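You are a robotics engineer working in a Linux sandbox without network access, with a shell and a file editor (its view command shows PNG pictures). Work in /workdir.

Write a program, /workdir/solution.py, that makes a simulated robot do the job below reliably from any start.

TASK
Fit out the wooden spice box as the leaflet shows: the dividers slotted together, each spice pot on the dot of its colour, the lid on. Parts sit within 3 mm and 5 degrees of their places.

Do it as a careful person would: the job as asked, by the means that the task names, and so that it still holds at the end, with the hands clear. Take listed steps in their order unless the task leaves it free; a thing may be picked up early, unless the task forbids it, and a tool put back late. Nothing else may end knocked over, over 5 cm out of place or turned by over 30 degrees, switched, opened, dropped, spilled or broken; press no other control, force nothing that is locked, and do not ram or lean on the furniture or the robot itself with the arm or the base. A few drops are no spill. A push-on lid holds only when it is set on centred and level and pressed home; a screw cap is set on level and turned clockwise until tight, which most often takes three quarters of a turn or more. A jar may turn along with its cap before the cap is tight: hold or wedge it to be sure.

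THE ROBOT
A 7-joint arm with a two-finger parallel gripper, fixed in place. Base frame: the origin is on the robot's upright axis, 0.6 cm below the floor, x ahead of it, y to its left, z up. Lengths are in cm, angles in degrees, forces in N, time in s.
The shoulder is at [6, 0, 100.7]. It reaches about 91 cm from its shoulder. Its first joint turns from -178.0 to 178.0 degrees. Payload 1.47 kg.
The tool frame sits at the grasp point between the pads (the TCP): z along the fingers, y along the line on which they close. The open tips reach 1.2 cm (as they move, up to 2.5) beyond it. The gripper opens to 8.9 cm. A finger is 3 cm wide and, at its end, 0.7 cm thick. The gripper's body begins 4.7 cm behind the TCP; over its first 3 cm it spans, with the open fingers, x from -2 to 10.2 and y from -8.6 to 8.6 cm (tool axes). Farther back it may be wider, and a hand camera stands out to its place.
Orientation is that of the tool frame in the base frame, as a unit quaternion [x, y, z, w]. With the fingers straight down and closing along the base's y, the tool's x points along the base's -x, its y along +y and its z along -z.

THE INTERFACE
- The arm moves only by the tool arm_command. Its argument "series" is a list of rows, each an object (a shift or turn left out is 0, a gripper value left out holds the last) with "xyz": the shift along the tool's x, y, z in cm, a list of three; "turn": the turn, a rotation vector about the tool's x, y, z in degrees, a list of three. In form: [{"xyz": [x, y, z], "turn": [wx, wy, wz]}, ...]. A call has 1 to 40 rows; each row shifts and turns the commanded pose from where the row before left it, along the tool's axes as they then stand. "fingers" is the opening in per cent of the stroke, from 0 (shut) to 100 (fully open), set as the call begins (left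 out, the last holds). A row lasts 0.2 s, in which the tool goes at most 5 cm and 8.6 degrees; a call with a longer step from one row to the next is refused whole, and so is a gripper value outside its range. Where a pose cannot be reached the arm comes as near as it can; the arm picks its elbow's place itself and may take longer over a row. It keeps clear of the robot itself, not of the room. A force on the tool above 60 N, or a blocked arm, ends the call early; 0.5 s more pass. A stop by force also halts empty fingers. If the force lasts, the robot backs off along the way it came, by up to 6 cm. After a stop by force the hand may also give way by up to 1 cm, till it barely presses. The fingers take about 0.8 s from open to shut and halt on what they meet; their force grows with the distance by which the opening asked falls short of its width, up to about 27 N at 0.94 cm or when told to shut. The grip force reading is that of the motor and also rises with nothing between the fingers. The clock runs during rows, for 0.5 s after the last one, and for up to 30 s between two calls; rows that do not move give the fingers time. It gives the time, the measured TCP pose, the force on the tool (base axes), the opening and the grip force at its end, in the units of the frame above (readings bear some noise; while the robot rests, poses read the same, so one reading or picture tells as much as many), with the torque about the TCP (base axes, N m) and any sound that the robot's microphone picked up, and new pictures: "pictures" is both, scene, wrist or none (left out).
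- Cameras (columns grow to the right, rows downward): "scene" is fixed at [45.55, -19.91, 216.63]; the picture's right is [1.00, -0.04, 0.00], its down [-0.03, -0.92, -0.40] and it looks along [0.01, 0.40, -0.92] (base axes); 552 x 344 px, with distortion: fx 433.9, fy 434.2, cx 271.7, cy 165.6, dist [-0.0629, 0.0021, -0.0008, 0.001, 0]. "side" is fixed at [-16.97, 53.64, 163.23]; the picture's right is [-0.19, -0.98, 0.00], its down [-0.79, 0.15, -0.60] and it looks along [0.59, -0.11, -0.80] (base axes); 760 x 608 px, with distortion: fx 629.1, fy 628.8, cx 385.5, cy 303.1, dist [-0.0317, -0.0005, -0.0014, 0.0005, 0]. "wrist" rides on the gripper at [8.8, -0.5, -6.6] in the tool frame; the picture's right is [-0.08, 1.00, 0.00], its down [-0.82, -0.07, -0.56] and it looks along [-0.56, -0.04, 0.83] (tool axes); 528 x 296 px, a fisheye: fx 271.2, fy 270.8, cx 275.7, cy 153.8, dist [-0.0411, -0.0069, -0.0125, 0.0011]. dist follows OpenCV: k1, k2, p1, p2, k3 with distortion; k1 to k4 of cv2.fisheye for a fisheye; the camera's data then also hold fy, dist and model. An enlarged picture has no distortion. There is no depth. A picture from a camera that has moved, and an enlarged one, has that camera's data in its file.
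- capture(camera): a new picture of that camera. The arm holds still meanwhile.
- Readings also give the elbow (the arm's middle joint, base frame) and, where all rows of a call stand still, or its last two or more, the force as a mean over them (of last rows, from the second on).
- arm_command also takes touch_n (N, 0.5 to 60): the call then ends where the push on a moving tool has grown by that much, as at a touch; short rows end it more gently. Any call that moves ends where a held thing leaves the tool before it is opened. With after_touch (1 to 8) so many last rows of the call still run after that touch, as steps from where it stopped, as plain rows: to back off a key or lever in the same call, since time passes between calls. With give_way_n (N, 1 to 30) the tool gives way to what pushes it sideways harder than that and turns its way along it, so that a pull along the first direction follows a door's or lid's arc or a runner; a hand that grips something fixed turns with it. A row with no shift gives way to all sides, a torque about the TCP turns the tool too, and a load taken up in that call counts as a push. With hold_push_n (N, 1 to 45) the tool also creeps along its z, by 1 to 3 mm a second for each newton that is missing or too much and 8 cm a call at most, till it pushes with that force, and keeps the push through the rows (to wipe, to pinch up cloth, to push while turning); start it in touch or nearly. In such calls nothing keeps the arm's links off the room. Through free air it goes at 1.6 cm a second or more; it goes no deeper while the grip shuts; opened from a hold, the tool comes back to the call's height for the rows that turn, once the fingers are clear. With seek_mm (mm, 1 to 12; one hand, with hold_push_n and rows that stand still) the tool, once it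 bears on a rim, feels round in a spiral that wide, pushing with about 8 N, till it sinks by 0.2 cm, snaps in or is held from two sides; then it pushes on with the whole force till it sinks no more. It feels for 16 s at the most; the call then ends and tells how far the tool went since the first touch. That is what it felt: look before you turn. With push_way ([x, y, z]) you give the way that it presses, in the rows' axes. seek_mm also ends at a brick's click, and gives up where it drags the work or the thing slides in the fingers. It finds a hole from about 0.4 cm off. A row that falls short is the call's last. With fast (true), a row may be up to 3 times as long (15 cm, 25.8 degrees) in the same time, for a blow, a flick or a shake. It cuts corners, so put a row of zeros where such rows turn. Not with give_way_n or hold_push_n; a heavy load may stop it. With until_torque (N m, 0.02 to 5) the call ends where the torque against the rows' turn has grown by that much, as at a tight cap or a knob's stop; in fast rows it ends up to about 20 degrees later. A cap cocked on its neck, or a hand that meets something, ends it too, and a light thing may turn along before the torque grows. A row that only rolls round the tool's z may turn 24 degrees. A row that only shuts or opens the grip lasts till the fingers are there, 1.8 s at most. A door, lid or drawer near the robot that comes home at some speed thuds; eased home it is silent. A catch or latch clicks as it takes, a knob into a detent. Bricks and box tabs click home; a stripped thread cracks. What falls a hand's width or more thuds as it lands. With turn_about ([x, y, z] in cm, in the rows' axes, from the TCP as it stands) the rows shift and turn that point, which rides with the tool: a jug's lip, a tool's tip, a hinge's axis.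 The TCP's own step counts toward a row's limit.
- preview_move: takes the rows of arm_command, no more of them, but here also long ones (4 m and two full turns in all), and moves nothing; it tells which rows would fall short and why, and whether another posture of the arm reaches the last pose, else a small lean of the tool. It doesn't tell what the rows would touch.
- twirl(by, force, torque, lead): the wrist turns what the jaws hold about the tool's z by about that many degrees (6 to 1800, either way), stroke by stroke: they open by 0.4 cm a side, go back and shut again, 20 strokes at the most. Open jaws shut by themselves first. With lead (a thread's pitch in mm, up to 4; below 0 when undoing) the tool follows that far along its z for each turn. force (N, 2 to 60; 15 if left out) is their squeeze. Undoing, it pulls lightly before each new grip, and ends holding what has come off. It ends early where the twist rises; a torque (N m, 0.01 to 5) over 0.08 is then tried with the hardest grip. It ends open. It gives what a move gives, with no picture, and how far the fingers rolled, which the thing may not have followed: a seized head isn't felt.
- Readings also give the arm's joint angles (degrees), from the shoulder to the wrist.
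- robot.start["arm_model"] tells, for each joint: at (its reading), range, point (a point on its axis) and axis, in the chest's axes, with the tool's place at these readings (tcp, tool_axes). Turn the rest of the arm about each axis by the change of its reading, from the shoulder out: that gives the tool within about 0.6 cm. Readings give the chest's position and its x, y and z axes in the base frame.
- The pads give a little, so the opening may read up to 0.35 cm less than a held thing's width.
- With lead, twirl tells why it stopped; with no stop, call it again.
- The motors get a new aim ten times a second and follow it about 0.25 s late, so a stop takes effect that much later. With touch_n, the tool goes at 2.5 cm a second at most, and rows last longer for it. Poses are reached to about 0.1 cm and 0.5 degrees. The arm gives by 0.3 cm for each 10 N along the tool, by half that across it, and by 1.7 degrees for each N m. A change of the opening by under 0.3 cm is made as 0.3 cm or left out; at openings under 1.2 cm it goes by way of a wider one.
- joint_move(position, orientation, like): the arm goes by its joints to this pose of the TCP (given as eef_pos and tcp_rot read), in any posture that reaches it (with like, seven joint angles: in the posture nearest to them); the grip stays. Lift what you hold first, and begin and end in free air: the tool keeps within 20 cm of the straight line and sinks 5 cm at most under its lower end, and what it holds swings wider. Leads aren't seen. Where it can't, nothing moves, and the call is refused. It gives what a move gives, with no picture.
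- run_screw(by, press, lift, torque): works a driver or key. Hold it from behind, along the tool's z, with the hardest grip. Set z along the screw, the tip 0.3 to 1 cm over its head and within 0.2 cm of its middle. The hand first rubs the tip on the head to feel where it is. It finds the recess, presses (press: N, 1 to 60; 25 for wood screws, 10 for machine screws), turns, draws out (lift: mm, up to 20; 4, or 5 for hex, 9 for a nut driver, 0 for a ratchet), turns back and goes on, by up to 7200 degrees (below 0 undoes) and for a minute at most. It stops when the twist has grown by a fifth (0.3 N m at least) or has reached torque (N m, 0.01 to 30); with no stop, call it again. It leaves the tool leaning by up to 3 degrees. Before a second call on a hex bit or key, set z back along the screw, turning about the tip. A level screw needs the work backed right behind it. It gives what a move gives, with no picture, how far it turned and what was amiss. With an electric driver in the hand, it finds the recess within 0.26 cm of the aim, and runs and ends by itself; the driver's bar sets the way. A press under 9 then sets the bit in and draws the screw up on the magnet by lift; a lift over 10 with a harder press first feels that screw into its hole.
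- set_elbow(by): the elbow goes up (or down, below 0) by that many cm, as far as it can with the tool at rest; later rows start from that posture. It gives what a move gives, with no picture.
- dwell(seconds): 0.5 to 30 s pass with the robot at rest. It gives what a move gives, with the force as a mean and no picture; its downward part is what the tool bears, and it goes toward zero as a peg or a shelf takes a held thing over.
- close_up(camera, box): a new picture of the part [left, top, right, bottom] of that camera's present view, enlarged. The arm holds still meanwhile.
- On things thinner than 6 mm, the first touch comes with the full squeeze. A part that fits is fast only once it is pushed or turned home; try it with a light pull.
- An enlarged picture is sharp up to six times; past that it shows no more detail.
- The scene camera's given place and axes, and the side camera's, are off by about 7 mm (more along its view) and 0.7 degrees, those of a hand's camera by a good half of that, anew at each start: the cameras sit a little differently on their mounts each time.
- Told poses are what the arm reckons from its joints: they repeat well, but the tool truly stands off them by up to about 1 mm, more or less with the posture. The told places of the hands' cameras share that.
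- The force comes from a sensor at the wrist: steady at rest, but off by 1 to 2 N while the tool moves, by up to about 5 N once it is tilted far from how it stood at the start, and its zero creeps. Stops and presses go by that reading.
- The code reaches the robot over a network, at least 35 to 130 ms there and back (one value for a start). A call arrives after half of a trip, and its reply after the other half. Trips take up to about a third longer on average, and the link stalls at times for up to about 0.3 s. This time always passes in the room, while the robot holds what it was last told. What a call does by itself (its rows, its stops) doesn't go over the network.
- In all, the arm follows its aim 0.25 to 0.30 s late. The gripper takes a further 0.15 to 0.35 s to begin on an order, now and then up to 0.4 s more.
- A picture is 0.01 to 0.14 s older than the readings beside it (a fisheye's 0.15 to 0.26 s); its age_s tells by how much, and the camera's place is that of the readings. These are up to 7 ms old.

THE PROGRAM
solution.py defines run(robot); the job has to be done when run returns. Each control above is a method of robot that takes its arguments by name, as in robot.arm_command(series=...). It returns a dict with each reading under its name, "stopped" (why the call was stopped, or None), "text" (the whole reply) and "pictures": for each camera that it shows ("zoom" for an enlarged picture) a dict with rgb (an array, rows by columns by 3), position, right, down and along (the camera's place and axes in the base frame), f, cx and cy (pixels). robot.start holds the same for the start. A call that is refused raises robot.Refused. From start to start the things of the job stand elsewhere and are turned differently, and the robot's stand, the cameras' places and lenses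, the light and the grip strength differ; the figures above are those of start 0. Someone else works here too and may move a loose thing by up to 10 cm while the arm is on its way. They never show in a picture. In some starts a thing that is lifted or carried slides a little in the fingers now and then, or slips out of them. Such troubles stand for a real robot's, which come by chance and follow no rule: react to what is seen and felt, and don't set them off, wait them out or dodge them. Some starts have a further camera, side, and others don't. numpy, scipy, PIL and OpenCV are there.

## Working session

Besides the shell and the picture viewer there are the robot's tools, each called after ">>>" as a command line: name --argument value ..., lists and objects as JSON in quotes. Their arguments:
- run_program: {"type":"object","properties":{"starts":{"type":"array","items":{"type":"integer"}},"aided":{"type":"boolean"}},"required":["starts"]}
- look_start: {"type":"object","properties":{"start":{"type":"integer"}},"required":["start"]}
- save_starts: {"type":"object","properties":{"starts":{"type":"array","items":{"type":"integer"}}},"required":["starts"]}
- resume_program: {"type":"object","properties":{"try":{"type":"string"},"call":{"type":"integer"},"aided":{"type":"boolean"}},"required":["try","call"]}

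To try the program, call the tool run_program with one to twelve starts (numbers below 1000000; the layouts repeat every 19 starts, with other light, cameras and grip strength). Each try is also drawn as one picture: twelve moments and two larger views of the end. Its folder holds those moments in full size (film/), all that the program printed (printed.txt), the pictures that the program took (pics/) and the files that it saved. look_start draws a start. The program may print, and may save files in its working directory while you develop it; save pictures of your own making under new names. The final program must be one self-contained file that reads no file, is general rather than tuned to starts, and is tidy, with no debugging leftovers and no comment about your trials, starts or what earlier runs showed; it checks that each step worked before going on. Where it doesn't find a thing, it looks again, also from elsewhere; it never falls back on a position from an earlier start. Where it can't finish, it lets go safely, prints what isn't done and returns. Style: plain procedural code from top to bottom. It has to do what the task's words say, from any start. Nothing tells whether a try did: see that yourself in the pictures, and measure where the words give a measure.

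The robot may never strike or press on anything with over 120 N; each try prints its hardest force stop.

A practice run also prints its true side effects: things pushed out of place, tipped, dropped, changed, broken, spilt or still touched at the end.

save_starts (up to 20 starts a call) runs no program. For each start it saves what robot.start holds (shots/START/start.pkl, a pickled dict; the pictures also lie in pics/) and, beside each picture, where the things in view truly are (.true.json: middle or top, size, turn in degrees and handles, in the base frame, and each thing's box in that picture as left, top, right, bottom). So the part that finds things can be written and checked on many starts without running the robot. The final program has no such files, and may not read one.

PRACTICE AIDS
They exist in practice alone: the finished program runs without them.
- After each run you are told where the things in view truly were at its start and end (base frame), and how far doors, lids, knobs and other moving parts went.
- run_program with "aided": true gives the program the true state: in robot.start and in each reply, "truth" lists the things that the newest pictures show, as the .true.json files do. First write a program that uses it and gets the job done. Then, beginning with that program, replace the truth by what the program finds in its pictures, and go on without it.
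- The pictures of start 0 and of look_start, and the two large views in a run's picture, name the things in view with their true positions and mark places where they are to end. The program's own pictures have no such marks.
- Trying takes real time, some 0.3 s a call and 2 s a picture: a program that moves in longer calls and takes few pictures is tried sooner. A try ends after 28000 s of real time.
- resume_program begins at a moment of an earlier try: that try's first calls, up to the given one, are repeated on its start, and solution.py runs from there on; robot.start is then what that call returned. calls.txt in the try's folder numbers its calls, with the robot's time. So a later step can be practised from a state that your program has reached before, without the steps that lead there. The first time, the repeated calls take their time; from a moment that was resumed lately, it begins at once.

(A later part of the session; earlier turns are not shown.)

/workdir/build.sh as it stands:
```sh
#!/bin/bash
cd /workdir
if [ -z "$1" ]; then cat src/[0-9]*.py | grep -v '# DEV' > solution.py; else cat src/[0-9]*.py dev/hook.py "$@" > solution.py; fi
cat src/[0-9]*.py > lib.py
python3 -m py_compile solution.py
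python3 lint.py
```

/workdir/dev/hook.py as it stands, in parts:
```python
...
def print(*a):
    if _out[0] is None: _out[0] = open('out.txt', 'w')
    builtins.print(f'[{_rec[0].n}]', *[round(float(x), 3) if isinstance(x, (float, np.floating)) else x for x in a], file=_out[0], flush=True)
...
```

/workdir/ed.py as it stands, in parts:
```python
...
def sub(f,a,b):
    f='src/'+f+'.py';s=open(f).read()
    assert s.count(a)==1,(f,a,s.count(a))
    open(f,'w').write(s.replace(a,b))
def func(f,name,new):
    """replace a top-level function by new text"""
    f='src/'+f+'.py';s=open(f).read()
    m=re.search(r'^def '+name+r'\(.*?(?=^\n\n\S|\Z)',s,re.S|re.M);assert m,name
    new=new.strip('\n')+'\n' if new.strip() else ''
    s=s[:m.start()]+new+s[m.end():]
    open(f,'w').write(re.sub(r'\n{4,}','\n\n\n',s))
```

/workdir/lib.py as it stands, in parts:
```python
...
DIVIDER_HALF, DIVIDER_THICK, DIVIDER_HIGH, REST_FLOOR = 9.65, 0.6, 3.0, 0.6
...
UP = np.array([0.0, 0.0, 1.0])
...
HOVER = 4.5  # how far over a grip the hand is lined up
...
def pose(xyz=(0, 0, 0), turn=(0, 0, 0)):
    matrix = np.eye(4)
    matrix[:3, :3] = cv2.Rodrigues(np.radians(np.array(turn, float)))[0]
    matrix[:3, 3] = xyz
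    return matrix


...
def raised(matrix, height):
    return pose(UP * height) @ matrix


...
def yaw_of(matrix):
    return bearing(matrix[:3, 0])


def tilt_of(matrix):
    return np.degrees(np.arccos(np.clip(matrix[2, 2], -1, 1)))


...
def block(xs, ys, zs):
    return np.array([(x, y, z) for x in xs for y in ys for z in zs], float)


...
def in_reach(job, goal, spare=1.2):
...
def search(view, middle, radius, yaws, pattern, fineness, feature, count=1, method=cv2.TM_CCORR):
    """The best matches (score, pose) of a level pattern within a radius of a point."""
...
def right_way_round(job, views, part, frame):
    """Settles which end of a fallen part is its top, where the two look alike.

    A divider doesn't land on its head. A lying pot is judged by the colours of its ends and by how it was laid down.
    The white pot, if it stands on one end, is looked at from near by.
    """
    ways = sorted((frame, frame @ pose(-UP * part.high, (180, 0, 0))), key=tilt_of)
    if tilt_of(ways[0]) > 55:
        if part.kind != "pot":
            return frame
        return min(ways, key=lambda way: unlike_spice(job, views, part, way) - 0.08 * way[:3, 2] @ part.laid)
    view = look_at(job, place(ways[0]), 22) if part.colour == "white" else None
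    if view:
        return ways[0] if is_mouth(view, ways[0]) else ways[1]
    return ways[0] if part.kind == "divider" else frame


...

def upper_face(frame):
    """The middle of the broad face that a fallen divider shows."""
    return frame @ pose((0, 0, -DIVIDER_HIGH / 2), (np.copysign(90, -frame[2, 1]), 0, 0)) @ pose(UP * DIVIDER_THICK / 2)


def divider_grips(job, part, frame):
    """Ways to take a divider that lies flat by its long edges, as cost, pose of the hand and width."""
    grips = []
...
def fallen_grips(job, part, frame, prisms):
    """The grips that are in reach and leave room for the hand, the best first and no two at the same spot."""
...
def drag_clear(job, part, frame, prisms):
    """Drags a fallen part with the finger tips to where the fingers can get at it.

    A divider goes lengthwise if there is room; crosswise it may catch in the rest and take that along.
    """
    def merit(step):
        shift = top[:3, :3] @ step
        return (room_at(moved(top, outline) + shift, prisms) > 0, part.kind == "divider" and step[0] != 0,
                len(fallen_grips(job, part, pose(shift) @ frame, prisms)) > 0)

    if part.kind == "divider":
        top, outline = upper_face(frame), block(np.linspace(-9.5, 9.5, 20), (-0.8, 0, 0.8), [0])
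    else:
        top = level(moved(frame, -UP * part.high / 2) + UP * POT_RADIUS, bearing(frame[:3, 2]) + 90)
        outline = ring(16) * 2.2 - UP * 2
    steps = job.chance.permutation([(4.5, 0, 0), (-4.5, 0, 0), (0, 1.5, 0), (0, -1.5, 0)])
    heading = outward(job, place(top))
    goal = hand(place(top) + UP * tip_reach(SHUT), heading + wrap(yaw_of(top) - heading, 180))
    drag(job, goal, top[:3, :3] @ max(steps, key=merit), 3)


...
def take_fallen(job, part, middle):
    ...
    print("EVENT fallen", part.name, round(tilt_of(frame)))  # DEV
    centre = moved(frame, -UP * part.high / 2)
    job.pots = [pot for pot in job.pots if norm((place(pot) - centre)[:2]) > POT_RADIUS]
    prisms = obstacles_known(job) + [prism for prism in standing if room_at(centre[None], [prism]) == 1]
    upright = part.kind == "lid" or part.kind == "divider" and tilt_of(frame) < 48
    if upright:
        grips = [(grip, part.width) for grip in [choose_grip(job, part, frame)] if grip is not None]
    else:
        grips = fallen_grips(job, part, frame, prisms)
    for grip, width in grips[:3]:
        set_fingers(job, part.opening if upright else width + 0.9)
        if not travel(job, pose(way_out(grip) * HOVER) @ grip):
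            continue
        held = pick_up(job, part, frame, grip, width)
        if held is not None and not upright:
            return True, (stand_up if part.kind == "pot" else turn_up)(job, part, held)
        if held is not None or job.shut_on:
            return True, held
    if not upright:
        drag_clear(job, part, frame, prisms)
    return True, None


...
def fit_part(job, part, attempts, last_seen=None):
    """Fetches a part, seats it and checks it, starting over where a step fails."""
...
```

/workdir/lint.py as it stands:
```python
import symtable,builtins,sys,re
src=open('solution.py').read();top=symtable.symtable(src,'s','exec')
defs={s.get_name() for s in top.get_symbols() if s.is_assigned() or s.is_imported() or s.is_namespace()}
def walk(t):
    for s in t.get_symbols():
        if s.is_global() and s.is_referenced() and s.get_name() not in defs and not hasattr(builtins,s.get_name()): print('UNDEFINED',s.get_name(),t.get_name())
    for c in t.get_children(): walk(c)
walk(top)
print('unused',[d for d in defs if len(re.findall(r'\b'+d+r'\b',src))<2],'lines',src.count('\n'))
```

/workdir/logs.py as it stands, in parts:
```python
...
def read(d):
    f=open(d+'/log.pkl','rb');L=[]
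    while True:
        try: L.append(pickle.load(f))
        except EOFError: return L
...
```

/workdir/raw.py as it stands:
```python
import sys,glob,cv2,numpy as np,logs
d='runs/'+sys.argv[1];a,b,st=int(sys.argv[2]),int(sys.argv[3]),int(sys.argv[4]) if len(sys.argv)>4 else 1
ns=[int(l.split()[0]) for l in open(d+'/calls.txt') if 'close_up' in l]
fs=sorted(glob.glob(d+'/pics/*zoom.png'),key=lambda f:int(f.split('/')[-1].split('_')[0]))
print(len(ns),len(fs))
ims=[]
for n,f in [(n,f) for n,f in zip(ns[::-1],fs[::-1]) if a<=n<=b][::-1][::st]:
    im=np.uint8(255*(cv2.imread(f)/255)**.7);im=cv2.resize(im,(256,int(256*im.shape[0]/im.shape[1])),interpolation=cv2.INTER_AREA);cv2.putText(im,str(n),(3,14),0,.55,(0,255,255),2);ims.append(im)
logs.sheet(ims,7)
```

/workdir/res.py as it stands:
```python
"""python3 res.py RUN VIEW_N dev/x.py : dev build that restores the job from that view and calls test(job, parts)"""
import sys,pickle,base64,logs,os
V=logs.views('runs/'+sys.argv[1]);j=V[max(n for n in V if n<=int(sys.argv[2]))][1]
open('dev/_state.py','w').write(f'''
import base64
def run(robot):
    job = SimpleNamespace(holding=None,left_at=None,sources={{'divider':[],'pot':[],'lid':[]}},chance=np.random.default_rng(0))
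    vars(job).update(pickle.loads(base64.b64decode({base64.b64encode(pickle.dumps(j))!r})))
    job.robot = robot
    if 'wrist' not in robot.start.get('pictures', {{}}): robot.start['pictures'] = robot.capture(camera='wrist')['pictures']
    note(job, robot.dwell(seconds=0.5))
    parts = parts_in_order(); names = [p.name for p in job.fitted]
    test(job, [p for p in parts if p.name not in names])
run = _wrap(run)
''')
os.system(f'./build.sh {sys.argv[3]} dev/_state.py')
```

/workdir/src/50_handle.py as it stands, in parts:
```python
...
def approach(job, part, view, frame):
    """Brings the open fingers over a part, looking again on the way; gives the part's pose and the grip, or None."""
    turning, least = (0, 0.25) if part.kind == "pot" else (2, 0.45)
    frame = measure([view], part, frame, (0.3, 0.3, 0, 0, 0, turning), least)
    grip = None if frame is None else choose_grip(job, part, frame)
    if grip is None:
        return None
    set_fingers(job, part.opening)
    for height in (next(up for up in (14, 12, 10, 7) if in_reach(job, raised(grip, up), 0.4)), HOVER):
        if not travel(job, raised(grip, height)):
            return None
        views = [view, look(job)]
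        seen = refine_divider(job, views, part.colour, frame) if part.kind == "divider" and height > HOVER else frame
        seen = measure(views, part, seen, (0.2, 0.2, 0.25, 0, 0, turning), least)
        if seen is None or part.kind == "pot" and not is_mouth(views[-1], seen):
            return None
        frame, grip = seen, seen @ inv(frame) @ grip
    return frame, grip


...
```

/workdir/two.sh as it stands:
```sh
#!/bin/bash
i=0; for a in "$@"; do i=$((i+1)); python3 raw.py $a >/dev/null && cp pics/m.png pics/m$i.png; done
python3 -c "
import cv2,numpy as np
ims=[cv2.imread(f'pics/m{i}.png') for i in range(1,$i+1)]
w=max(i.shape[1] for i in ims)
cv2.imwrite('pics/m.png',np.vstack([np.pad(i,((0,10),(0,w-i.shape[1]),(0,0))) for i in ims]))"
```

```bash
cd /workdir && cat > /tmp/e.py <<'EOF'
from ed import *
sub('src/50_handle.py',"    for height in (next(up for up in (14, 12, 10, 7) if in_reach(job, raised(grip, up), 0.4)), HOVER):",
"    for height in (next((up for up in (14, 12, 10) if in_reach(job, raised(grip, up), 0.8)), 7), HOVER):")
EOF
cat ed.py | head -12; PYTHONPATH=. python3 /tmp/e.py; grep -n "for height in (next" src/50_handle.py; ./build.sh dev/drop.py
```

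```text
import re
def sub(f,a,b):
    f='src/'+f+'.py';s=open(f).read()
    assert s.count(a)==1,(f,a,s.count(a))
    open(f,'w').write(s.replace(a,b))
def func(f,name,new):
    """replace a top-level function by new text"""
    f='src/'+f+'.py';s=open(f).read()
    m=re.search(r'^def '+name+r'\(.*?(?=^\n\n\S|\Z)',s,re.S|re.M);assert m,name
    new=new.strip('\n')+'\n' if new.strip() else ''
    s=s[:m.start()]+new+s[m.end():]
    open(f,'w').write(re.sub(r'\n{4,}','\n\n\n',s))
92:    for height in (next(up for up in (14, 12, 10, 7) if in_reach(job, raised(grip, up), 0.4)), HOVER):
unused ['_views'] lines 1699Traceback (most recent call last):
  File "/tmp/e.py", line 2, in <module>
    sub('src/50_handle.py',"    for height in (next(up for up in (14, 12, 10, 7) if in_reach(job, raised(grip, up), 0.4)), HOVER):",
    ~~~^^^^^^^^^^^^^^^^^^^^^^^^^^^^^^^^^^^^^^^^^^^^^^^^^^^^^^^^^^^^^^^^^^^^^^^^^^^^^^^^^^^^^^^^^^^^^^^^^^^^^^^^^^^^^^^^^^^^^^^^^^^^^
    "    for height in (next((up for up in (14, 12, 10) if in_reach(job, raised(grip, up), 0.8)), 7), HOVER):")
    ^^^^^^^^^^^^^^^^^^^^^^^^^^^^^^^^^^^^^^^^^^^^^^^^^^^^^^^^^^^^^^^^^^^^^^^^^^^^^^^^^^^^^^^^^^^^^^^^^^^^^^^^^^^
  File "/workdir/ed.py", line 3, in sub
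    f='src/'+f+'.py';s=open(f).read()
                       ~~~~^^^
FileNotFoundError: [Errno 2] No such file or directory: 'src/src/50_handle.py.py'
```

```bash
cd /workdir && sed -i "s#src/50_handle.py#50_handle#" /tmp/e.py && PYTHONPATH=. python3 /tmp/e.py && grep -n "for height in (next" src/50_handle.py && ./build.sh dev/drop.py
```

```text
92:    for height in (next((up for up in (14, 12, 10) if in_reach(job, raised(grip, up), 0.8)), 7), HOVER):
unused ['_views'] lines 1699
```

>>> run_program --starts '[5040,5043,5046,5049]' --aided true

```text
start 5040: the program ran to its end; ended at 1763 s after 811 calls; force stops 0; side effects: none; picture: runs/034_start5040/film.png
truly, at the start (base frame, cm): wooden spice box middle [54.5, 26.2, 76.2], turned -49.0 degrees; pale divider middle [57.4, -4.8, 76.3], turned 129.0 degrees; dark divider middle [60.1, -2.7, 76.3], turned 129.0 degrees; pale divider middle [65.3, 1.6, 76.3], turned -51.0 degrees; dark divider middle [62.7, -0.5, 76.3], turned -51.0 degrees; yellow spice pot middle [44.1, 45.5, 76.9], turned 13.0 degrees; red spice pot middle [30.7, 52.6, 76.9], turned -67.0 degrees; green spice pot middle [30.4, 35.8, 76.9], turned 8.0 degrees; black spice pot middle [25.0, 50.2, 76.9], turned -48.0 degrees; white spice pot middle [26.8, 43.0, 76.9], turned -36.0 degrees; brown spice pot middle [41.4, 51.7, 76.9], turned 159.0 degrees; pink spice pot middle [35.8, 48.7, 76.9], turned 119.0 degrees; orange spice pot middle [38.3, 39.7, 76.9], turned 143.0 degrees; purple spice pot middle [35.7, 57.5, 76.9], turned 83.0 degrees; spice box lid middle [81.7, 10.3, 77.5], turned -49.0 degrees; divider rest middle [61.4, -1.6, 75.0], turned -51.0 degrees
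truly, at the end (base frame, cm): wooden spice box middle [54.5, 26.2, 76.2], turned -49.0 degrees; pale divider middle [52.1, 23.9, 76.5], turned 131.0 degrees; dark divider middle [52.4, 28.7, 76.5], turned -139.0 degrees; pale divider middle [57.1, 28.3, 76.5], turned -49.0 degrees; dark divider middle [56.8, 23.6, 76.5], turned 41.0 degrees; yellow spice pot middle [55.1, 35.6, 77.2], turned 69.0 degrees; red spice pot middle [59.6, 30.7, 77.2], turned -114.0 degrees; green spice pot middle [64.0, 25.5, 77.2], turned 91.0 degrees; black spice pot middle [50.2, 31.2, 77.2], turned -13.0 degrees; white spice pot middle [54.6, 26.2, 77.2], turned 126.0 degrees; brown spice pot middle [58.9, 21.1, 77.2], turned 159.0 degrees; pink spice pot middle [45.0, 26.8, 77.2], turned 166.0 degrees; orange spice pot middle [49.5, 21.8, 77.2], turned 177.0 degrees; purple spice pot middle [53.8, 16.8, 77.2], turned 136.0 degrees; spice box lid middle [54.6, 26.2, 79.7], turned -49.0 degrees; white parts tray middle [34.6, 48.0, 74.9], turned -54.0 degrees

start 5043: the program ran to its end; ended at 1786 s after 824 calls; force stops 0; side effects: none; picture: runs/034_start5043/film.png
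truly, at the start (base frame, cm): wooden spice box middle [63.5, 24.6, 75.6], turned -48.0 degrees; pale divider middle [71.8, -11.2, 75.7], turned 128.0 degrees; dark divider middle [74.5, -9.1, 75.7], turned 128.0 degrees; pale divider middle [77.1, -7.0, 75.7], turned 128.0 degrees; dark divider middle [79.8, -4.9, 75.7], turned 128.0 degrees; yellow spice pot middle [54.5, 45.5, 76.2], turned 51.0 degrees; red spice pot middle [42.5, 57.6, 76.2], turned 155.0 degrees; green spice pot middle [41.4, 31.8, 76.2], turned 174.0 degrees; black spice pot middle [42.4, 43.6, 76.2], turned 83.0 degrees; white spice pot middle [48.9, 51.7, 76.2], turned -17.0 degrees; brown spice pot middle [31.8, 42.8, 76.2], turned 40.0 degrees; pink spice pot middle [37.7, 48.0, 76.2], turned 143.0 degrees; orange spice pot middle [46.8, 38.4, 76.2], turned 71.0 degrees; purple spice pot middle [38.0, 37.3, 76.2], turned -30.0 degrees; spice box lid middle [89.4, 9.6, 76.8], turned -48.0 degrees; white parts tray middle [43.0, 44.5, 74.3], turned -48.0 degrees
truly, at the end (base frame, cm): wooden spice box middle [63.5, 24.7, 75.6], turned -48.0 degrees; pale divider middle [61.1, 22.5, 75.9], turned 132.0 degrees; dark divider middle [61.3, 27.1, 75.9], turned 42.0 degrees; pale divider middle [66.1, 26.9, 75.9], turned 132.0 degrees; dark divider middle [65.8, 22.2, 75.9], turned -138.0 degrees; yellow spice pot middle [64.0, 34.1, 76.6], turned 114.0 degrees; red spice pot middle [68.7, 29.2, 76.6], turned -158.0 degrees; green spice pot middle [73.2, 24.3, 76.6], turned 9.0 degrees; black spice pot middle [59.1, 29.7, 76.6], turned -101.0 degrees; white spice pot middle [63.5, 24.8, 76.6], turned -79.0 degrees; brown spice pot middle [68.1, 19.6, 76.6], turned 68.0 degrees; pink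 spice pot middle [54.2, 25.0, 76.6], turned -176.0 degrees; orange spice pot middle [58.7, 20.2, 76.6], turned 58.0 degrees; purple spice pot middle [63.1, 15.2, 76.6], turned 178.0 degrees; spice box lid middle [63.7, 24.7, 79.0], turned -48.0 degrees; white parts tray middle [43.0, 44.5, 74.3], turned -48.0 degrees

start 5046: the program ran to its end; ended at 1079 s after 553 calls; force stops 0; side effects: none; picture: runs/034_start5046/film.png
truly, at the start (base frame, cm): wooden spice box middle [48.5, -25.5, 76.6], turned -92.0 degrees; pale divider middle [31.4, -50.0, 76.7], turned 84.0 degrees; dark divider middle [38.3, -49.6, 76.7], turned -95.0 degrees; pale divider middle [34.9, -49.3, 76.7], turned -95.0 degrees; dark divider middle [41.7, -49.9, 76.7], turned -95.0 degrees; yellow spice pot middle [53.5, 4.4, 77.2], turned -12.0 degrees; red spice pot middle [44.5, 13.9, 77.2], turned -87.0 degrees; green spice pot middle [45.0, 0.0, 77.2], turned -153.0 degrees; black spice pot middle [34.8, -2.3, 77.2], turned -123.0 degrees; white spice pot middle [45.4, 7.4, 77.2], turned -24.0 degrees; brown spice pot middle [37.5, 16.7, 77.2], turned 48.0 degrees; pink spice pot middle [51.5, -3.7, 77.2], turned 96.0 degrees; orange spice pot middle [53.1, 11.6, 77.2], turned -149.0 degrees; purple spice pot middle [35.2, 8.2, 77.2], turned -3.0 degrees; spice box lid middle [60.5, -54.7, 77.8], turned -91.0 degrees; white parts tray middle [45.2, 6.1, 75.2], turned -94.0 degrees
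truly, at the end (base frame, cm): wooden spice box middle [48.7, -25.6, 76.6], turned -92.0 degrees; pale divider middle [52.0, -25.7, 76.9], turned 88.0 degrees; dark divider middle [48.8, -22.3, 76.9], turned -2.0 degrees; pale divider middle [45.4, -25.5, 76.9], turned -92.0 degrees; dark divider middle [48.6, -29.0, 76.9], turned -2.0 degrees; yellow spice pot middle [55.6, -19.2, 77.6], turned 36.0 degrees; red spice pot middle [55.5, -25.9, 77.6], turned -54.0 degrees; green spice pot middle [55.3, -32.6, 77.6], turned -12.0 degrees; black spice pot middle [49.0, -19.0, 77.6], turned -116.0 degrees; white spice pot middle [48.8, -25.6, 77.6], turned 9.0 degrees; brown spice pot middle [48.5, -32.3, 77.6], turned -47.0 degrees; pink spice pot middle [42.4, -18.7, 77.6], turned 144.0 degrees; orange spice pot middle [42.1, -25.4, 77.6], turned -87.0 degrees; purple spice pot middle [41.9, -32.1, 77.6], turned 14.0 degrees; spice box lid middle [48.8, -25.6, 80.0], turned -92.0 degrees; leaflet middle [85.3, -17.7, 87.8], turned -86.0 degrees

start 5049: the program ran to its end; ended at 1628 s after 599 calls; force stops 0; side effects: none; picture: runs/034_start5049/film.png
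truly, at the start (base frame, cm): wooden spice box middle [47.1, -20.8, 76.0], turned -86.0 degrees; pale divider middle [30.2, -49.0, 76.1], turned 101.0 degrees; dark divider middle [36.9, -47.7, 76.1], turned -79.0 degrees; pale divider middle [33.6, -48.4, 76.1], turned -79.0 degrees; dark divider middle [40.2, -47.0, 76.1], turned 101.0 degrees; yellow spice pot middle [46.6, 19.5, 76.6], turned 18.0 degrees; red spice pot middle [52.6, 4.4, 76.6], turned 61.0 degrees; green spice pot middle [44.1, 10.4, 76.6], turned -132.0 degrees; black spice pot middle [44.9, 1.6, 76.6], turned 35.0 degrees; white spice pot middle [52.1, 12.9, 76.6], turned -171.0 degrees; brown spice pot middle [52.8, 21.5, 76.6], turned -136.0 degrees; pink spice pot middle [35.4, 11.9, 76.6], turned -31.0 degrees; orange spice pot middle [35.5, 1.0, 76.6], turned -85.0 degrees; purple spice pot middle [36.0, 18.8, 76.6], turned -20.0 degrees; spice box lid middle [56.9, -47.9, 77.2], turned -88.0 degrees; white parts tray middle [45.0, 11.1, 74.6], turned -90.0 degrees
truly, at the end (base frame, cm): wooden spice box middle [47.1, -20.8, 76.0], turned -86.0 degrees; pale divider middle [30.3, -49.2, 76.1], turned 101.0 degrees; dark divider middle [37.1, -48.3, 76.1], turned -79.0 degrees; pale divider middle [36.3, -38.0, 76.7], turned -74.0 degrees; dark divider middle [40.4, -47.2, 76.1], turned 101.0 degrees; yellow spice pot middle [46.6, 19.5, 76.6], turned 18.0 degrees; red spice pot middle [52.6, 4.4, 76.6], turned 61.0 degrees; green spice pot middle [44.1, 10.4, 76.6], turned -132.0 degrees; black spice pot middle [44.9, 1.6, 76.6], turned 35.0 degrees; white spice pot middle [52.1, 12.9, 76.6], turned -171.0 degrees; brown spice pot middle [52.8, 21.5, 76.6], turned -136.0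 degrees; pink spice pot middle [35.4, 11.9, 76.6], turned -31.0 degrees; orange spice pot middle [35.5, 1.0, 76.6], turned -85.0 degrees; purple spice pot middle [36.0, 18.8, 76.6], turned -20.0 degrees; spice box lid middle [56.9, -47.9, 77.2], turned -88.0 degrees; divider rest middle [35.4, -48.2, 74.8], turned -79.0 degrees
```

```bash
cd /workdir && ./build.sh; python3 score.py 034 | cut -c1-1500; cat o.sh; ./o.sh 034_start5049 25 140 | cut -c1-150 | head -50
```

```text
unused ['run'] lines 1593
034_start5040 {'divider': 0.16, 'pot': 0.12, 'lid': 0.11} reach 0 ['INJ pale [-3.1,-3.3,3.4]t12@67', 'fallen front pale divider 12@89', 'INJ red [-37.6,0.9,2.1]t90@217', 'fallen red pot 89@241', 'stand 58 7@249', 'INJ green [6.7,7.3,2.5]t90@297', 'fallen green pot 88@321', 'stand 0 88@330', 'fallen green pot 92@361', 'stand 58 9@370', 'INJ black [-6.6,-0.3,2.2]t0@420', 'INJ white [0.6,-7.0,2.2]t180@463', 'fallen white pot 176@494', 'stand 58 122@502', 'fallen white pot 153@536', 'missed white pot@542', 'fallen white pot 158@571', 'stand 58 100@579', 'fallen white pot 89@611', 'stand 58 7@619', 'INJ lid [5.1,1.8,6.3]t15@761', 'fallen lid 15@792'] [811] The spice box is fitted out.
034_start5043 {'divider': 0.12, 'pot': 0.25, 'lid': 0.25} reach 3 ['INJ pale [4.1,0.1,3.5]t12@40', 'fallen back pale divider 13@62', 'INJ dark [20.6,-10.7,1.2]t57@140', 'fallen left dark divider 55@162', 'scoop 0.6@186', 'INJ green [0.6,-0.5,2.4]t90@305', 'fallen green pot 89@326', 'drag [1.13 0.99 0.  ]@326', 'fallen green pot 91@357', 'stand 0 91@365', 'fallen green pot 92@392', 'stand 58 9@401', 'INJ black [-24.5,7.5,2.0]t90@457', 'fallen black pot 89@486', 'stand 58 26@494', 'INJ white [-13.3,2.8,2.7]t64@541', 'fallen white pot 68@569', 'stand 56 7@577', 'INJ orange [-0.1,-7.0,2.2]t0@675', 'INJ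 purple [0.4,-7.5,6.6]t0@716', 'fallen purple pot 2@745', 'stand 0 2@752', 'INJ lid [26.4,8.8,2.4]t0@798'] [824] The spice box is fitted out.
034_start5046 {'divider': 0.05, 'pot': 0.17, 'lid': 0.18} reach 0 ['INJ green [-6.1,0.3,2.2]t0@204', 'INJ brown [-16.8,-4.3,2.1]t158@290', 'fallen brown pot 155@319', 'stand 58 97@327', 'fallen brown pot 88@360', 'stand 56 7@368', 'INJ orange [-29.7,1.5,1.8]t0@438', 'INJ lid [-0.0,0.4,5.5]t5@502', 'fallen lid 5@533'] [553] The spice box is fitted out.
034_start5049 {'divider': 30.43, 'pot': 49.25, 'lid': 28.91} reach 0 ['INJ pale [16.3,-12.2,1.8]t172@39', 'fallen back pale divider 13@61', 'missed back pale divider@66', 'fallen back pale divider 8@90', 'missed back pale divider@95', 'fallen back pale divider 8@120', 'missed back pale divider@125', 'fallen back pale divider 8@149', 'missed back pale divider@154', 'fallen back pale divider 8@178', 'missed back pale divider@183', 'fallen back pale divider 8@208', 'missed back pale divider@213', 'fallen back pale divider 8@237', 'missed back pale divider@242', 'fallen back pale divider 8@266', 'missed back pale divider@271', 'fallen back pale divider 8@296', 'missed back pale divider@301', 'fallen back pale divider 8@325', 'missed back pale divider@330', 'fallen back pale divider 8@354', 'missed back pale divider@359', 'fallen back pale divider 7@384', 'missed back pale divider@389', 'fallen back pale divider 8@413', 'missed back pale divider@418', 'fallen back pale divider 8@442', 'missed back pale divider@447', 'fallen back pale divider 8@472', 'missed back pale divider@477', 'fallen back pale divider 8@501', 'missed back pale divider@506', 'fallen back pale divider 8@530', 'missed back pale divider@535', 'fallen back pale divider 8@560', 'missed back pale divider@565', 'fallen back pale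 divider 8@589', 'missed back pale divider@594'] [599] Not in place: back pale divider, front pale 
#!/bin/bash
sed 's/  */ /g; s/\[ /[/g' runs/$1/out.txt | awk -F'[][]' -v a=$2 -v b=$3 '$2>=a && $2<=b' | grep -v -e "${4:-xxxx}" | cut -c1-110
[27] see back pale divider 0.991 [0.07 -0.03 0.15] [0. 0. 0.02]
[30] see back pale divider 1.0 [-0. -0.01 0.01] [0. 0. -0.03]
[32] reach 0.049
[33] grip 0.61 [-0.97 0. 0.6 ] 0.0 [-0.3, 0.1, -0.3]
[39] EVENT INJ pale [16.3,-12.2,1.8]t172
[42] box 0.998 [0.01 -0.01 0. ] -0.0
[42] PART back pale divider 1 77.4
[61] dividers [0.91, 0.68, 0.34]
[61] dividers [0.74, 0.71, 0.66]
[61] pots 0 []
[61] fallen 23.2/4.7/1.0t167 13.8/0.3/0.7t179 13.1/0.8/1.0t168 12.1/1.2/1.0t15
[61] EVENT fallen back pale divider 13
[66] reach 0.861
[66] EVENT missed back pale divider
[71] box 0.995 [0.01 -0.01 0. ] -0.012
[71] PART back pale divider 2 159.7
[90] dividers [0.91, 0.72, 0.37]
[90] dividers [0.69, 0.68, 0.63]
[90] pots 0 []
[90] fallen 25.7/4.6/1.0t172 20.6/0.4/1.0t0 16.8/3.1/1.0t170 15.3/1.2/1.0t3
[90] EVENT fallen back pale divider 8
[95] reach 1.116
[95] EVENT missed back pale divider
[100] box 1.0 [-0.01 0.02 0. ] 0.009
[100] PART back pale divider 3 240.9
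[120] dividers [0.91, 0.72, 0.37]
[120] dividers [0.7, 0.67, 0.66]
[120] pots 0 []
[120] fallen 25.8/4.6/1.0t172 19.3/0.4/0.7t3 14.6/1.3/0.9t3 12.5/1.8/1.0t95
[120] EVENT fallen back pale divider 8
[125] reach 1.056
[125] EVENT missed back pale divider
[130] box 0.995 [0. -0.01 0. ] 0.007
[130] PART back pale divider 4 322.5
```

```bash
cd /workdir && ./two.sh "034_start5049 104 121"; python3 - <<'EOF'
import logs,numpy as np
from lib import *
L=logs.read('runs/034_start5049')
for i in range(121,128):
    n,k,r=L[i];print(i,n,r['eef_pos'],round(r['width'],2),r['force'],r['wrist_torque'],r['stopped'],round(yaw_of(pose(turn=Rotation.from_quat(r['tcp_rot']).as_rotvec(degrees=True)))))
print([ {k:v for k,v in t.items() if k!='box'} for t in L[120][2]['truth'] if 'divider' in t['name']][:5])
EOF
```

```text
121 arm_command [34.87, -26.36, 102.37] 2.21 [-0.3, -0.1, -0.1] [0.0, -0.03, 0.0] None 99
122 arm_command [36.44, -38.41, 89.13] 2.21 [-0.4, -0.2, 0.2] [0.02, -0.05, -0.01] None -75
123 arm_command [36.36, -38.44, 83.58] 2.21 [-0.5, -0.1, -0.2] [-0.01, -0.06, 0.0] None -75
124 arm_command [36.48, -38.39, 83.52] 2.21 [-0.4, -0.1, -0.1] [0.0, -0.05, 0.0] None -75
125 arm_command [36.34, -38.45, 80.12] 2.21 [-0.5, -0.2, 0.7] [-0.06, -0.05, 0.01] stopped in row 13: the force on the tool changed by as much as was asked; the commanded pose now lies on the row's line, as far along as the tool got -75
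126 arm_command [36.34, -38.43, 80.12] 2.21 [-0.4, -0.3, 0.5] [-0.02, -0.03, 0.0] None -75
127 arm_command [36.52, -38.34, 84.64] 2.21 [-0.4, 0.0, -0.3] [-0.02, -0.05, -0.01] None -75
[{'name': 'pale divider', 'centre': [30.2, -49.0, 76.1], 'size': [19.3, 0.6, 3.0], 'yaw': 101.0, 'tilt': 0, 'foot_top_z': [74.6, 77.6]}, {'name': 'dark divider', 'centre': [36.9, -47.7, 76.1], 'size': [19.3, 0.6, 3.0], 'yaw': -78.0, 'tilt': 0, 'foot_top_z': [74.6, 77.6]}, {'name': 'pale divider', 'centre': [36.2, -37.9, 76.7], 'size': [19.3, 0.6, 3.0], 'yaw': -74.0, 'tilt': 172, 'foot_top_z': [73.9, 79.5]}, {'name': 'dark divider', 'centre': [40.2, -47.0, 76.1], 'size': [19.3, 0.6, 3.0], 'yaw': 101.0, 'tilt': 0, 'foot_top_z': [74.6, 77.6]}, {'name': 'divider rest', 'centre': [35.2, -48.0, 74.8], 'size': [21.0, 12.8, 1.6], 'yaw': -79.0, 'tilt': 0, 'foot_top_z': [74.0, 75.6]}]
```

View /workdir/pics/m.png

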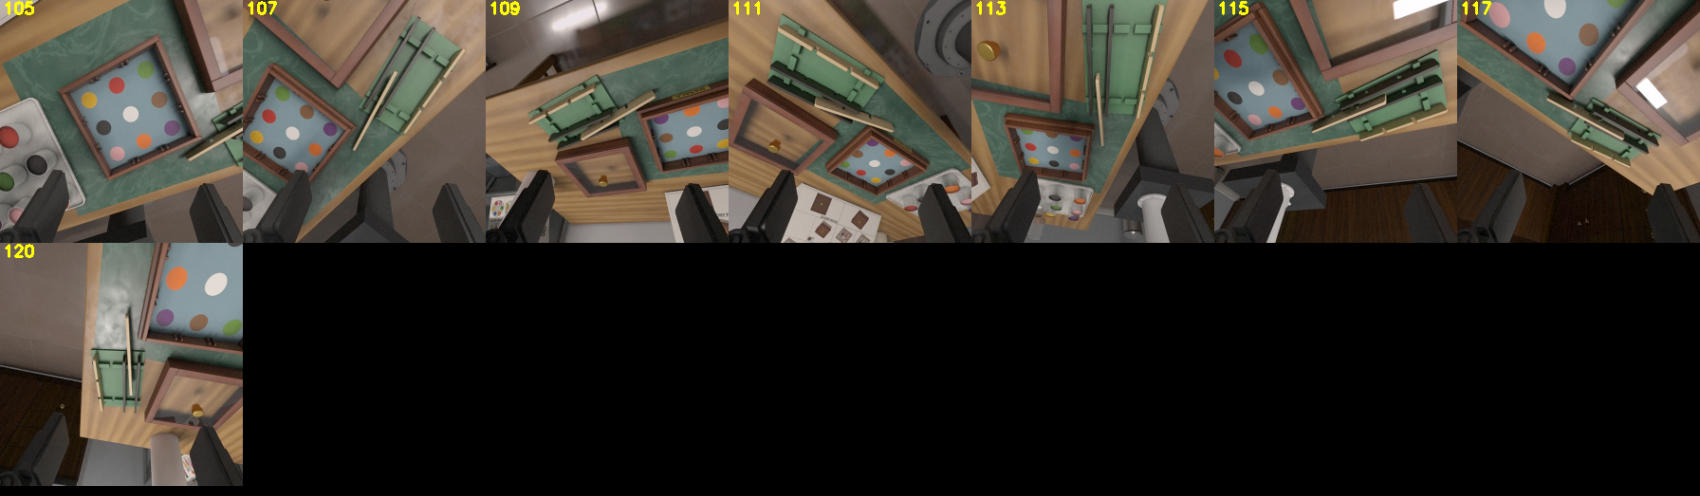

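```bash
cd /workdir && cat > /tmp/q.py <<'EOF'
import glob,re,logs,numpy as np,collections
C=collections.Counter();inj=[]
for f in sorted(glob.glob('runs/*/out.txt')):
    o=open(f).read().split('\n');prev=None;row=[]
    for i,l in enumerate(o):
        m=re.search(r'INJ (pale|dark) .*t(\d+)$',l)
        if m: inj.append(int(m[2]));row.append('|'+m[2])
        if re.search(r'\]\s+fallen ',l): prev=l
        m=re.search(r'EVENT fallen .*divider (\d+)',l)
        if m and prev and int(m[1])<55:
            t=re.findall(r't(\d+)',prev);r=re.search(r'reach ([\d.]+)',' '.join(o[i:i+3]))
            row.append(f"{t[0] if t else '?'}"+('B' if r and float(r[1])>.7 else ''))
    if any(not x.startswith('|') for x in row): print(f[5:-8],' '.join(row[:16]))
print(len(inj),np.histogram(inj,[0,20,48,70,110,132,181])[0])
EOF
PYTHONPATH=.:$PYTHONPATH python3 /tmp/q.py
```

```text
016_start5 ?
018_start15 |88 |16 ? |7 ? |90
018_start17 |0 ? |5 ? |90
018_start18 |0 ?
019_start27 |13 13
023_start1008 1
024_start3002 |13 13 |90
024_start3003 |6 8 40B 40 41B 39B 46B |87 |90 |90
024_start3005 |95 |7 8
025_start3003 |90 |10 3 |7 7 |90
025_start3004 |90 |12 12 |90 |90
025_start3006 |18 18 |85
025_start3008 |15 15 |90 |1 1
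031_start5020 |12 12
031_start5023 |12 11 |81
031_start5026 |11 10 |90 |90
031_start5029 |12 12 |90
034_start5040 |12 12
034_start5043 |12 13 |57
034_start5049 |172 167B 172B 172B 172B 172B 172B 172B 172B 172B 172B 172B 173B 172B 172B 172B
53 [21  0  2 29  0  1]
```

```bash
cd /workdir && cp -r src /tmp/src_before_edge && cat > /tmp/e.py <<'EOF'
from ed import *
func('60_recover','upper_face','''
def upper_face(frame):
    """The middle of the face that a fallen divider turns upward."""
    sizes = {0: DIVIDER_HIGH, 90: DIVIDER_THICK, 180: DIVIDER_HIGH, 270: DIVIDER_THICK}
    return min((frame @ pose(-UP * DIVIDER_HIGH / 2, (turn, 0, 0)) @ pose(UP * size / 2)
                for turn, size in sizes.items()), key=tilt_of)
''')
sub('60_recover','''    A divider goes lengthwise if there is room; crosswise it may catch in the rest and take that along.
''','''    A divider goes lengthwise if there is room; crosswise it may catch in the rest and take that along.
    One that stands on edge goes aslant, so that it tips over as it comes free.
''')
sub('60_recover','''    steps = job.chance.permutation([(4.5, 0, 0), (-4.5, 0, 0), (0, 1.5, 0), (0, -1.5, 0)])
''','''    on_edge = part.kind == "divider" and abs(tilt_of(frame) - 90) > 45
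    steps = block((-4.5, 4.5), (-1.5, 1.5), [0]) if on_edge else [(4.5, 0, 0), (-4.5, 0, 0), (0, 1.5, 0), (0, -1.5, 0)]
''')
sub('60_recover','max(steps, key=merit), 3)','max(job.chance.permutation(steps), key=merit), 3)')
sub('60_recover','''    else:
        grips = fallen_grips(job, part, frame, prisms)
''','''    else:
        on_its_head = part.kind == "divider" and tilt_of(frame) > 135
        grips = [] if on_its_head else fallen_grips(job, part, frame, prisms)
''')
sub('60_recover','''    if not upright:
        drag_clear''','''    if part.kind != "lid":
        drag_clear''')
sub('45_fallen','''    A divider doesn't land on its head. A lying pot is judged by the colours of its ends and by how it was laid down.
    The white pot, if it stands on one end, is looked at from near by.
''','''    A divider that stands plumb has slid straight down into a slot. A lying pot is judged by the colours of its ends
    and by how it was laid down. The white pot, if it stands on one end, is looked at from near by.
''')
sub('45_fallen','''    return ways[0] if part.kind == "divider" else frame''','''    return ways[0] if part.kind == "divider" and tilt_of(ways[0]) < 5 else frame''')
EOF
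PYTHONPATH=. python3 /tmp/e.py && cat dev/x.py && cat > dev/x.py <<'EOF'
MOST_SEARCHES=9
def test(job,parts):
    job.searches=0
    print(fit_part(job,parts[0],20,job.left_at))
EOF
python3 res.py 034_start5049 71 dev/x.py; grep -n "EVENT\|PART" runs/024_start3003/out.txt | head -20 | cut -c1-80
```

```text
def test(job,parts):
    part=parts[0];job.holding=None
    watch_box(job,part)
    print(fit_part(job,part,6,place(job.box@P_(parts))))
def P_(parts): return pose((0,-6.5,0))
unused ['_views'] lines 1695
3:[20] PART back pale divider 0 38.5
10:[37] EVENT INJ pale [20.4,-11.2,2.2]t6
12:[40] PART back pale divider 1 72.2
18:[62] EVENT fallen back pale divider 180
19:[62] EVENT drag [ 4.5 -0.   0. ]
21:[71] PART back pale divider 2 157.6
26:[87] EVENT fallen back pale divider 152
27:[87] EVENT drag [-4.5  0.   0. ]
29:[96] PART back pale divider 3 228.8
34:[115] EVENT fallen back pale divider 159
37:[122] EVENT missed back pale divider
39:[127] PART back pale divider 4 316.5
44:[142] EVENT fallen back pale divider 15
47:[148] EVENT missed back pale divider
49:[153] PART back pale divider 5 389.2
54:[168] EVENT fallen back pale divider 144
57:[174] EVENT missed back pale divider
59:[181] PART back pale divider 6 465.0
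64:[200] EVENT fallen back pale divider 40
67:[204] EVENT missed back pale divider
```

>>> resume_program --try "034_start5049" --call 71 --aided true

```text
start 5049: the program ran to its end; ended at 451 s after 107 calls; force stops 0; side effects: none; picture: runs/035_start5049/film.png
truly, at the start (base frame, cm): wooden spice box middle [47.1, -20.8, 76.0], turned -86.0 degrees; pale divider middle [30.2, -49.0, 76.1], turned 101.0 degrees; dark divider middle [36.9, -47.7, 76.1], turned -79.0 degrees; pale divider middle [33.6, -48.4, 76.1], turned -79.0 degrees; dark divider middle [40.2, -47.0, 76.1], turned 101.0 degrees; yellow spice pot middle [46.6, 19.5, 76.6], turned 18.0 degrees; red spice pot middle [52.6, 4.4, 76.6], turned 61.0 degrees; green spice pot middle [44.1, 10.4, 76.6], turned -132.0 degrees; black spice pot middle [44.9, 1.6, 76.6], turned 35.0 degrees; white spice pot middle [52.1, 12.9, 76.6], turned -171.0 degrees; brown spice pot middle [52.8, 21.5, 76.6], turned -136.0 degrees; pink spice pot middle [35.4, 11.9, 76.6], turned -31.0 degrees; orange spice pot middle [35.5, 1.0, 76.6], turned -85.0 degrees; purple spice pot middle [36.0, 18.8, 76.6], turned -20.0 degrees; spice box lid middle [56.9, -47.9, 77.2], turned -88.0 degrees; white parts tray middle [45.0, 11.1, 74.6], turned -90.0 degrees
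truly, at the end (base frame, cm): wooden spice box middle [47.3, -20.8, 76.0], turned -85.0 degrees; pale divider middle [30.4, -49.9, 76.1], turned 102.0 degrees; dark divider middle [37.0, -48.5, 76.1], turned -77.0 degrees; pale divider middle [50.7, -20.5, 76.3], turned 95.0 degrees; dark divider middle [40.3, -47.8, 76.1], turned 102.0 degrees; yellow spice pot middle [46.6, 19.5, 76.6], turned 18.0 degrees; red spice pot middle [52.6, 4.4, 76.6], turned 61.0 degrees; green spice pot middle [44.1, 10.4, 76.6], turned -132.0 degrees; black spice pot middle [44.9, 1.6, 76.6], turned 35.0 degrees; white spice pot middle [52.1, 12.9, 76.6], turned -171.0 degrees; brown spice pot middle [52.8, 21.5, 76.6], turned -136.0 degrees; pink spice pot middle [35.4, 11.9, 76.6], turned -31.0 degrees; orange spice pot middle [35.5, 1.0, 76.6], turned -85.0 degrees; purple spice pot middle [36.0, 18.8, 76.6], turned -20.0 degrees; spice box lid middle [56.9, -47.9, 77.2], turned -88.0 degrees; divider rest middle [35.4, -48.8, 74.8], turned -78.0 degrees
```

```bash
cd /workdir && ./build.sh && ./o.sh 035_start5049 0 200 "dividers\|pots \| box \|see " ; python3 - <<'EOF'
import logs
L=logs.read('runs/035_start5049')
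T=[r['truth'] for _,_,r in L if r.get('truth')][-1]
print([(t['name'],t['centre'],t['tilt']) for t in T if 'divider' in t['name']])
EOF
grep -n "EVENT\|PART" runs/024_start3003/out.txt | sed -n '19,34p' | cut -c1-70
```

```text
unused ['run'] lines 1598
[1] !! ['taken']
[2] PART back pale divider 0 161.2
[17] fallen 20.4/4.4/0.0t172 15.8/0.5/0.0t3 11.1/3.0/0.0t58 10.4/-0.6/0.0t177
[17] EVENT fallen back pale divider 172
[17] EVENT drag [-2.63 3.9 -0.59]
[26] PART back pale divider 1 235.0
[42] fallen 23.2/7.6/0.0t137 15.4/1.9/0.0t16 13.8/0.7/0.0t171 11.6/3.8/0.0t29
[42] EVENT fallen back pale divider 137
[42] EVENT drag [1.8 -4.14 1.45]
[51] PART back pale divider 2 313.5
[66] fallen 26.3/6.9/0.0t99 12.4/3.1/0.0t160 12.2/4.1/0.0t37 11.6/3.7/0.0t173
[66] EVENT fallen back pale divider 99
[71] reach 0.071
[72] grip 3.0 [-0.09 -1.5 2.07] 9.764 [-0.7, 0.0, -0.2]
[78] set down True 0.268 [-45.7, 15.0, 31.3, 132.9, -26.0, 27.1, -133.4]
[89] EVENT scoop 0.61
[94] off 0.142 [-0.05 0.07 4.75] [0.1 0.12 -0.36]
[96] off 0.058 [-0.01 -0.03 4.75] [0.09 0.1 0.13]
[97] down 0.005 [-0.4, -0.2, 0.6] [-0.03, -0.03, -0.03]
[103] press -0.091 [-2.2, 1.2, 10.5]
[107] True
[('pale divider', [30.4, -49.9, 76.1], 0), ('dark divider', [37.0, -48.5, 76.1], 0), ('pale divider', [50.7, -20.5, 76.3], 0), ('dark divider', [40.3, -47.8, 76.1], 0), ('divider rest', [35.4, -48.8, 74.8], 0)]
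64:[200] EVENT fallen back pale divider 40
67:[204] EVENT missed back pale divider
70:[209] PART back pale divider 7 544.3
75:[225] EVENT fallen back pale divider 40
78:[230] PART back pale divider 8 597.9
83:[245] EVENT fallen back pale divider 41
86:[249] EVENT missed back pale divider
89:[254] PART back pale divider 9 667.1
94:[270] EVENT fallen back pale divider 39
96:[275] EVENT missed back pale divider
100:[282] PART back pale divider 10 742.6
105:[297] EVENT fallen back pale divider 46
107:[302] EVENT missed back pale divider
111:[309] PART back pale divider 11 816.4
116:[324] EVENT fallen back pale divider 93
121:[346] EVENT scoop 0.6
```

```bash
cd /workdir && cat > /tmp/q.py <<'EOF'
import glob,re
for f in sorted(glob.glob('runs/02[3-9]*/out.txt')+glob.glob('runs/03*/out.txt')):
    t=None;row=[]
    for l in open(f):
        m=re.search(r'INJ (pale|dark) .*t(\d+)$',l)
        if m: t=int(m[2])
        if re.search(r'\]\s+fallen ',l) and t is not None:
            if t<48: row.append(f"{t}->"+(re.findall(r't(\d+)',l)+['?'])[0])
            t=None
    if row: print(f[5:-8],*row,end='; ')
EOF
python3 /tmp/q.py; ./build.sh dev/div.py
```

```text
024_start3002 13->13; 024_start3003 6->6; 024_start3005 7->8; 025_start3003 10->3 7->7; 025_start3004 12->12; 025_start3006 18->18; 025_start3008 15->15 1->1; 031_start5020 12->12; 031_start5023 12->11; 031_start5026 11->10; 031_start5029 12->12; 034_start5040 12->12; 034_start5043 12->13; unused ['_views'] lines 1705
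```

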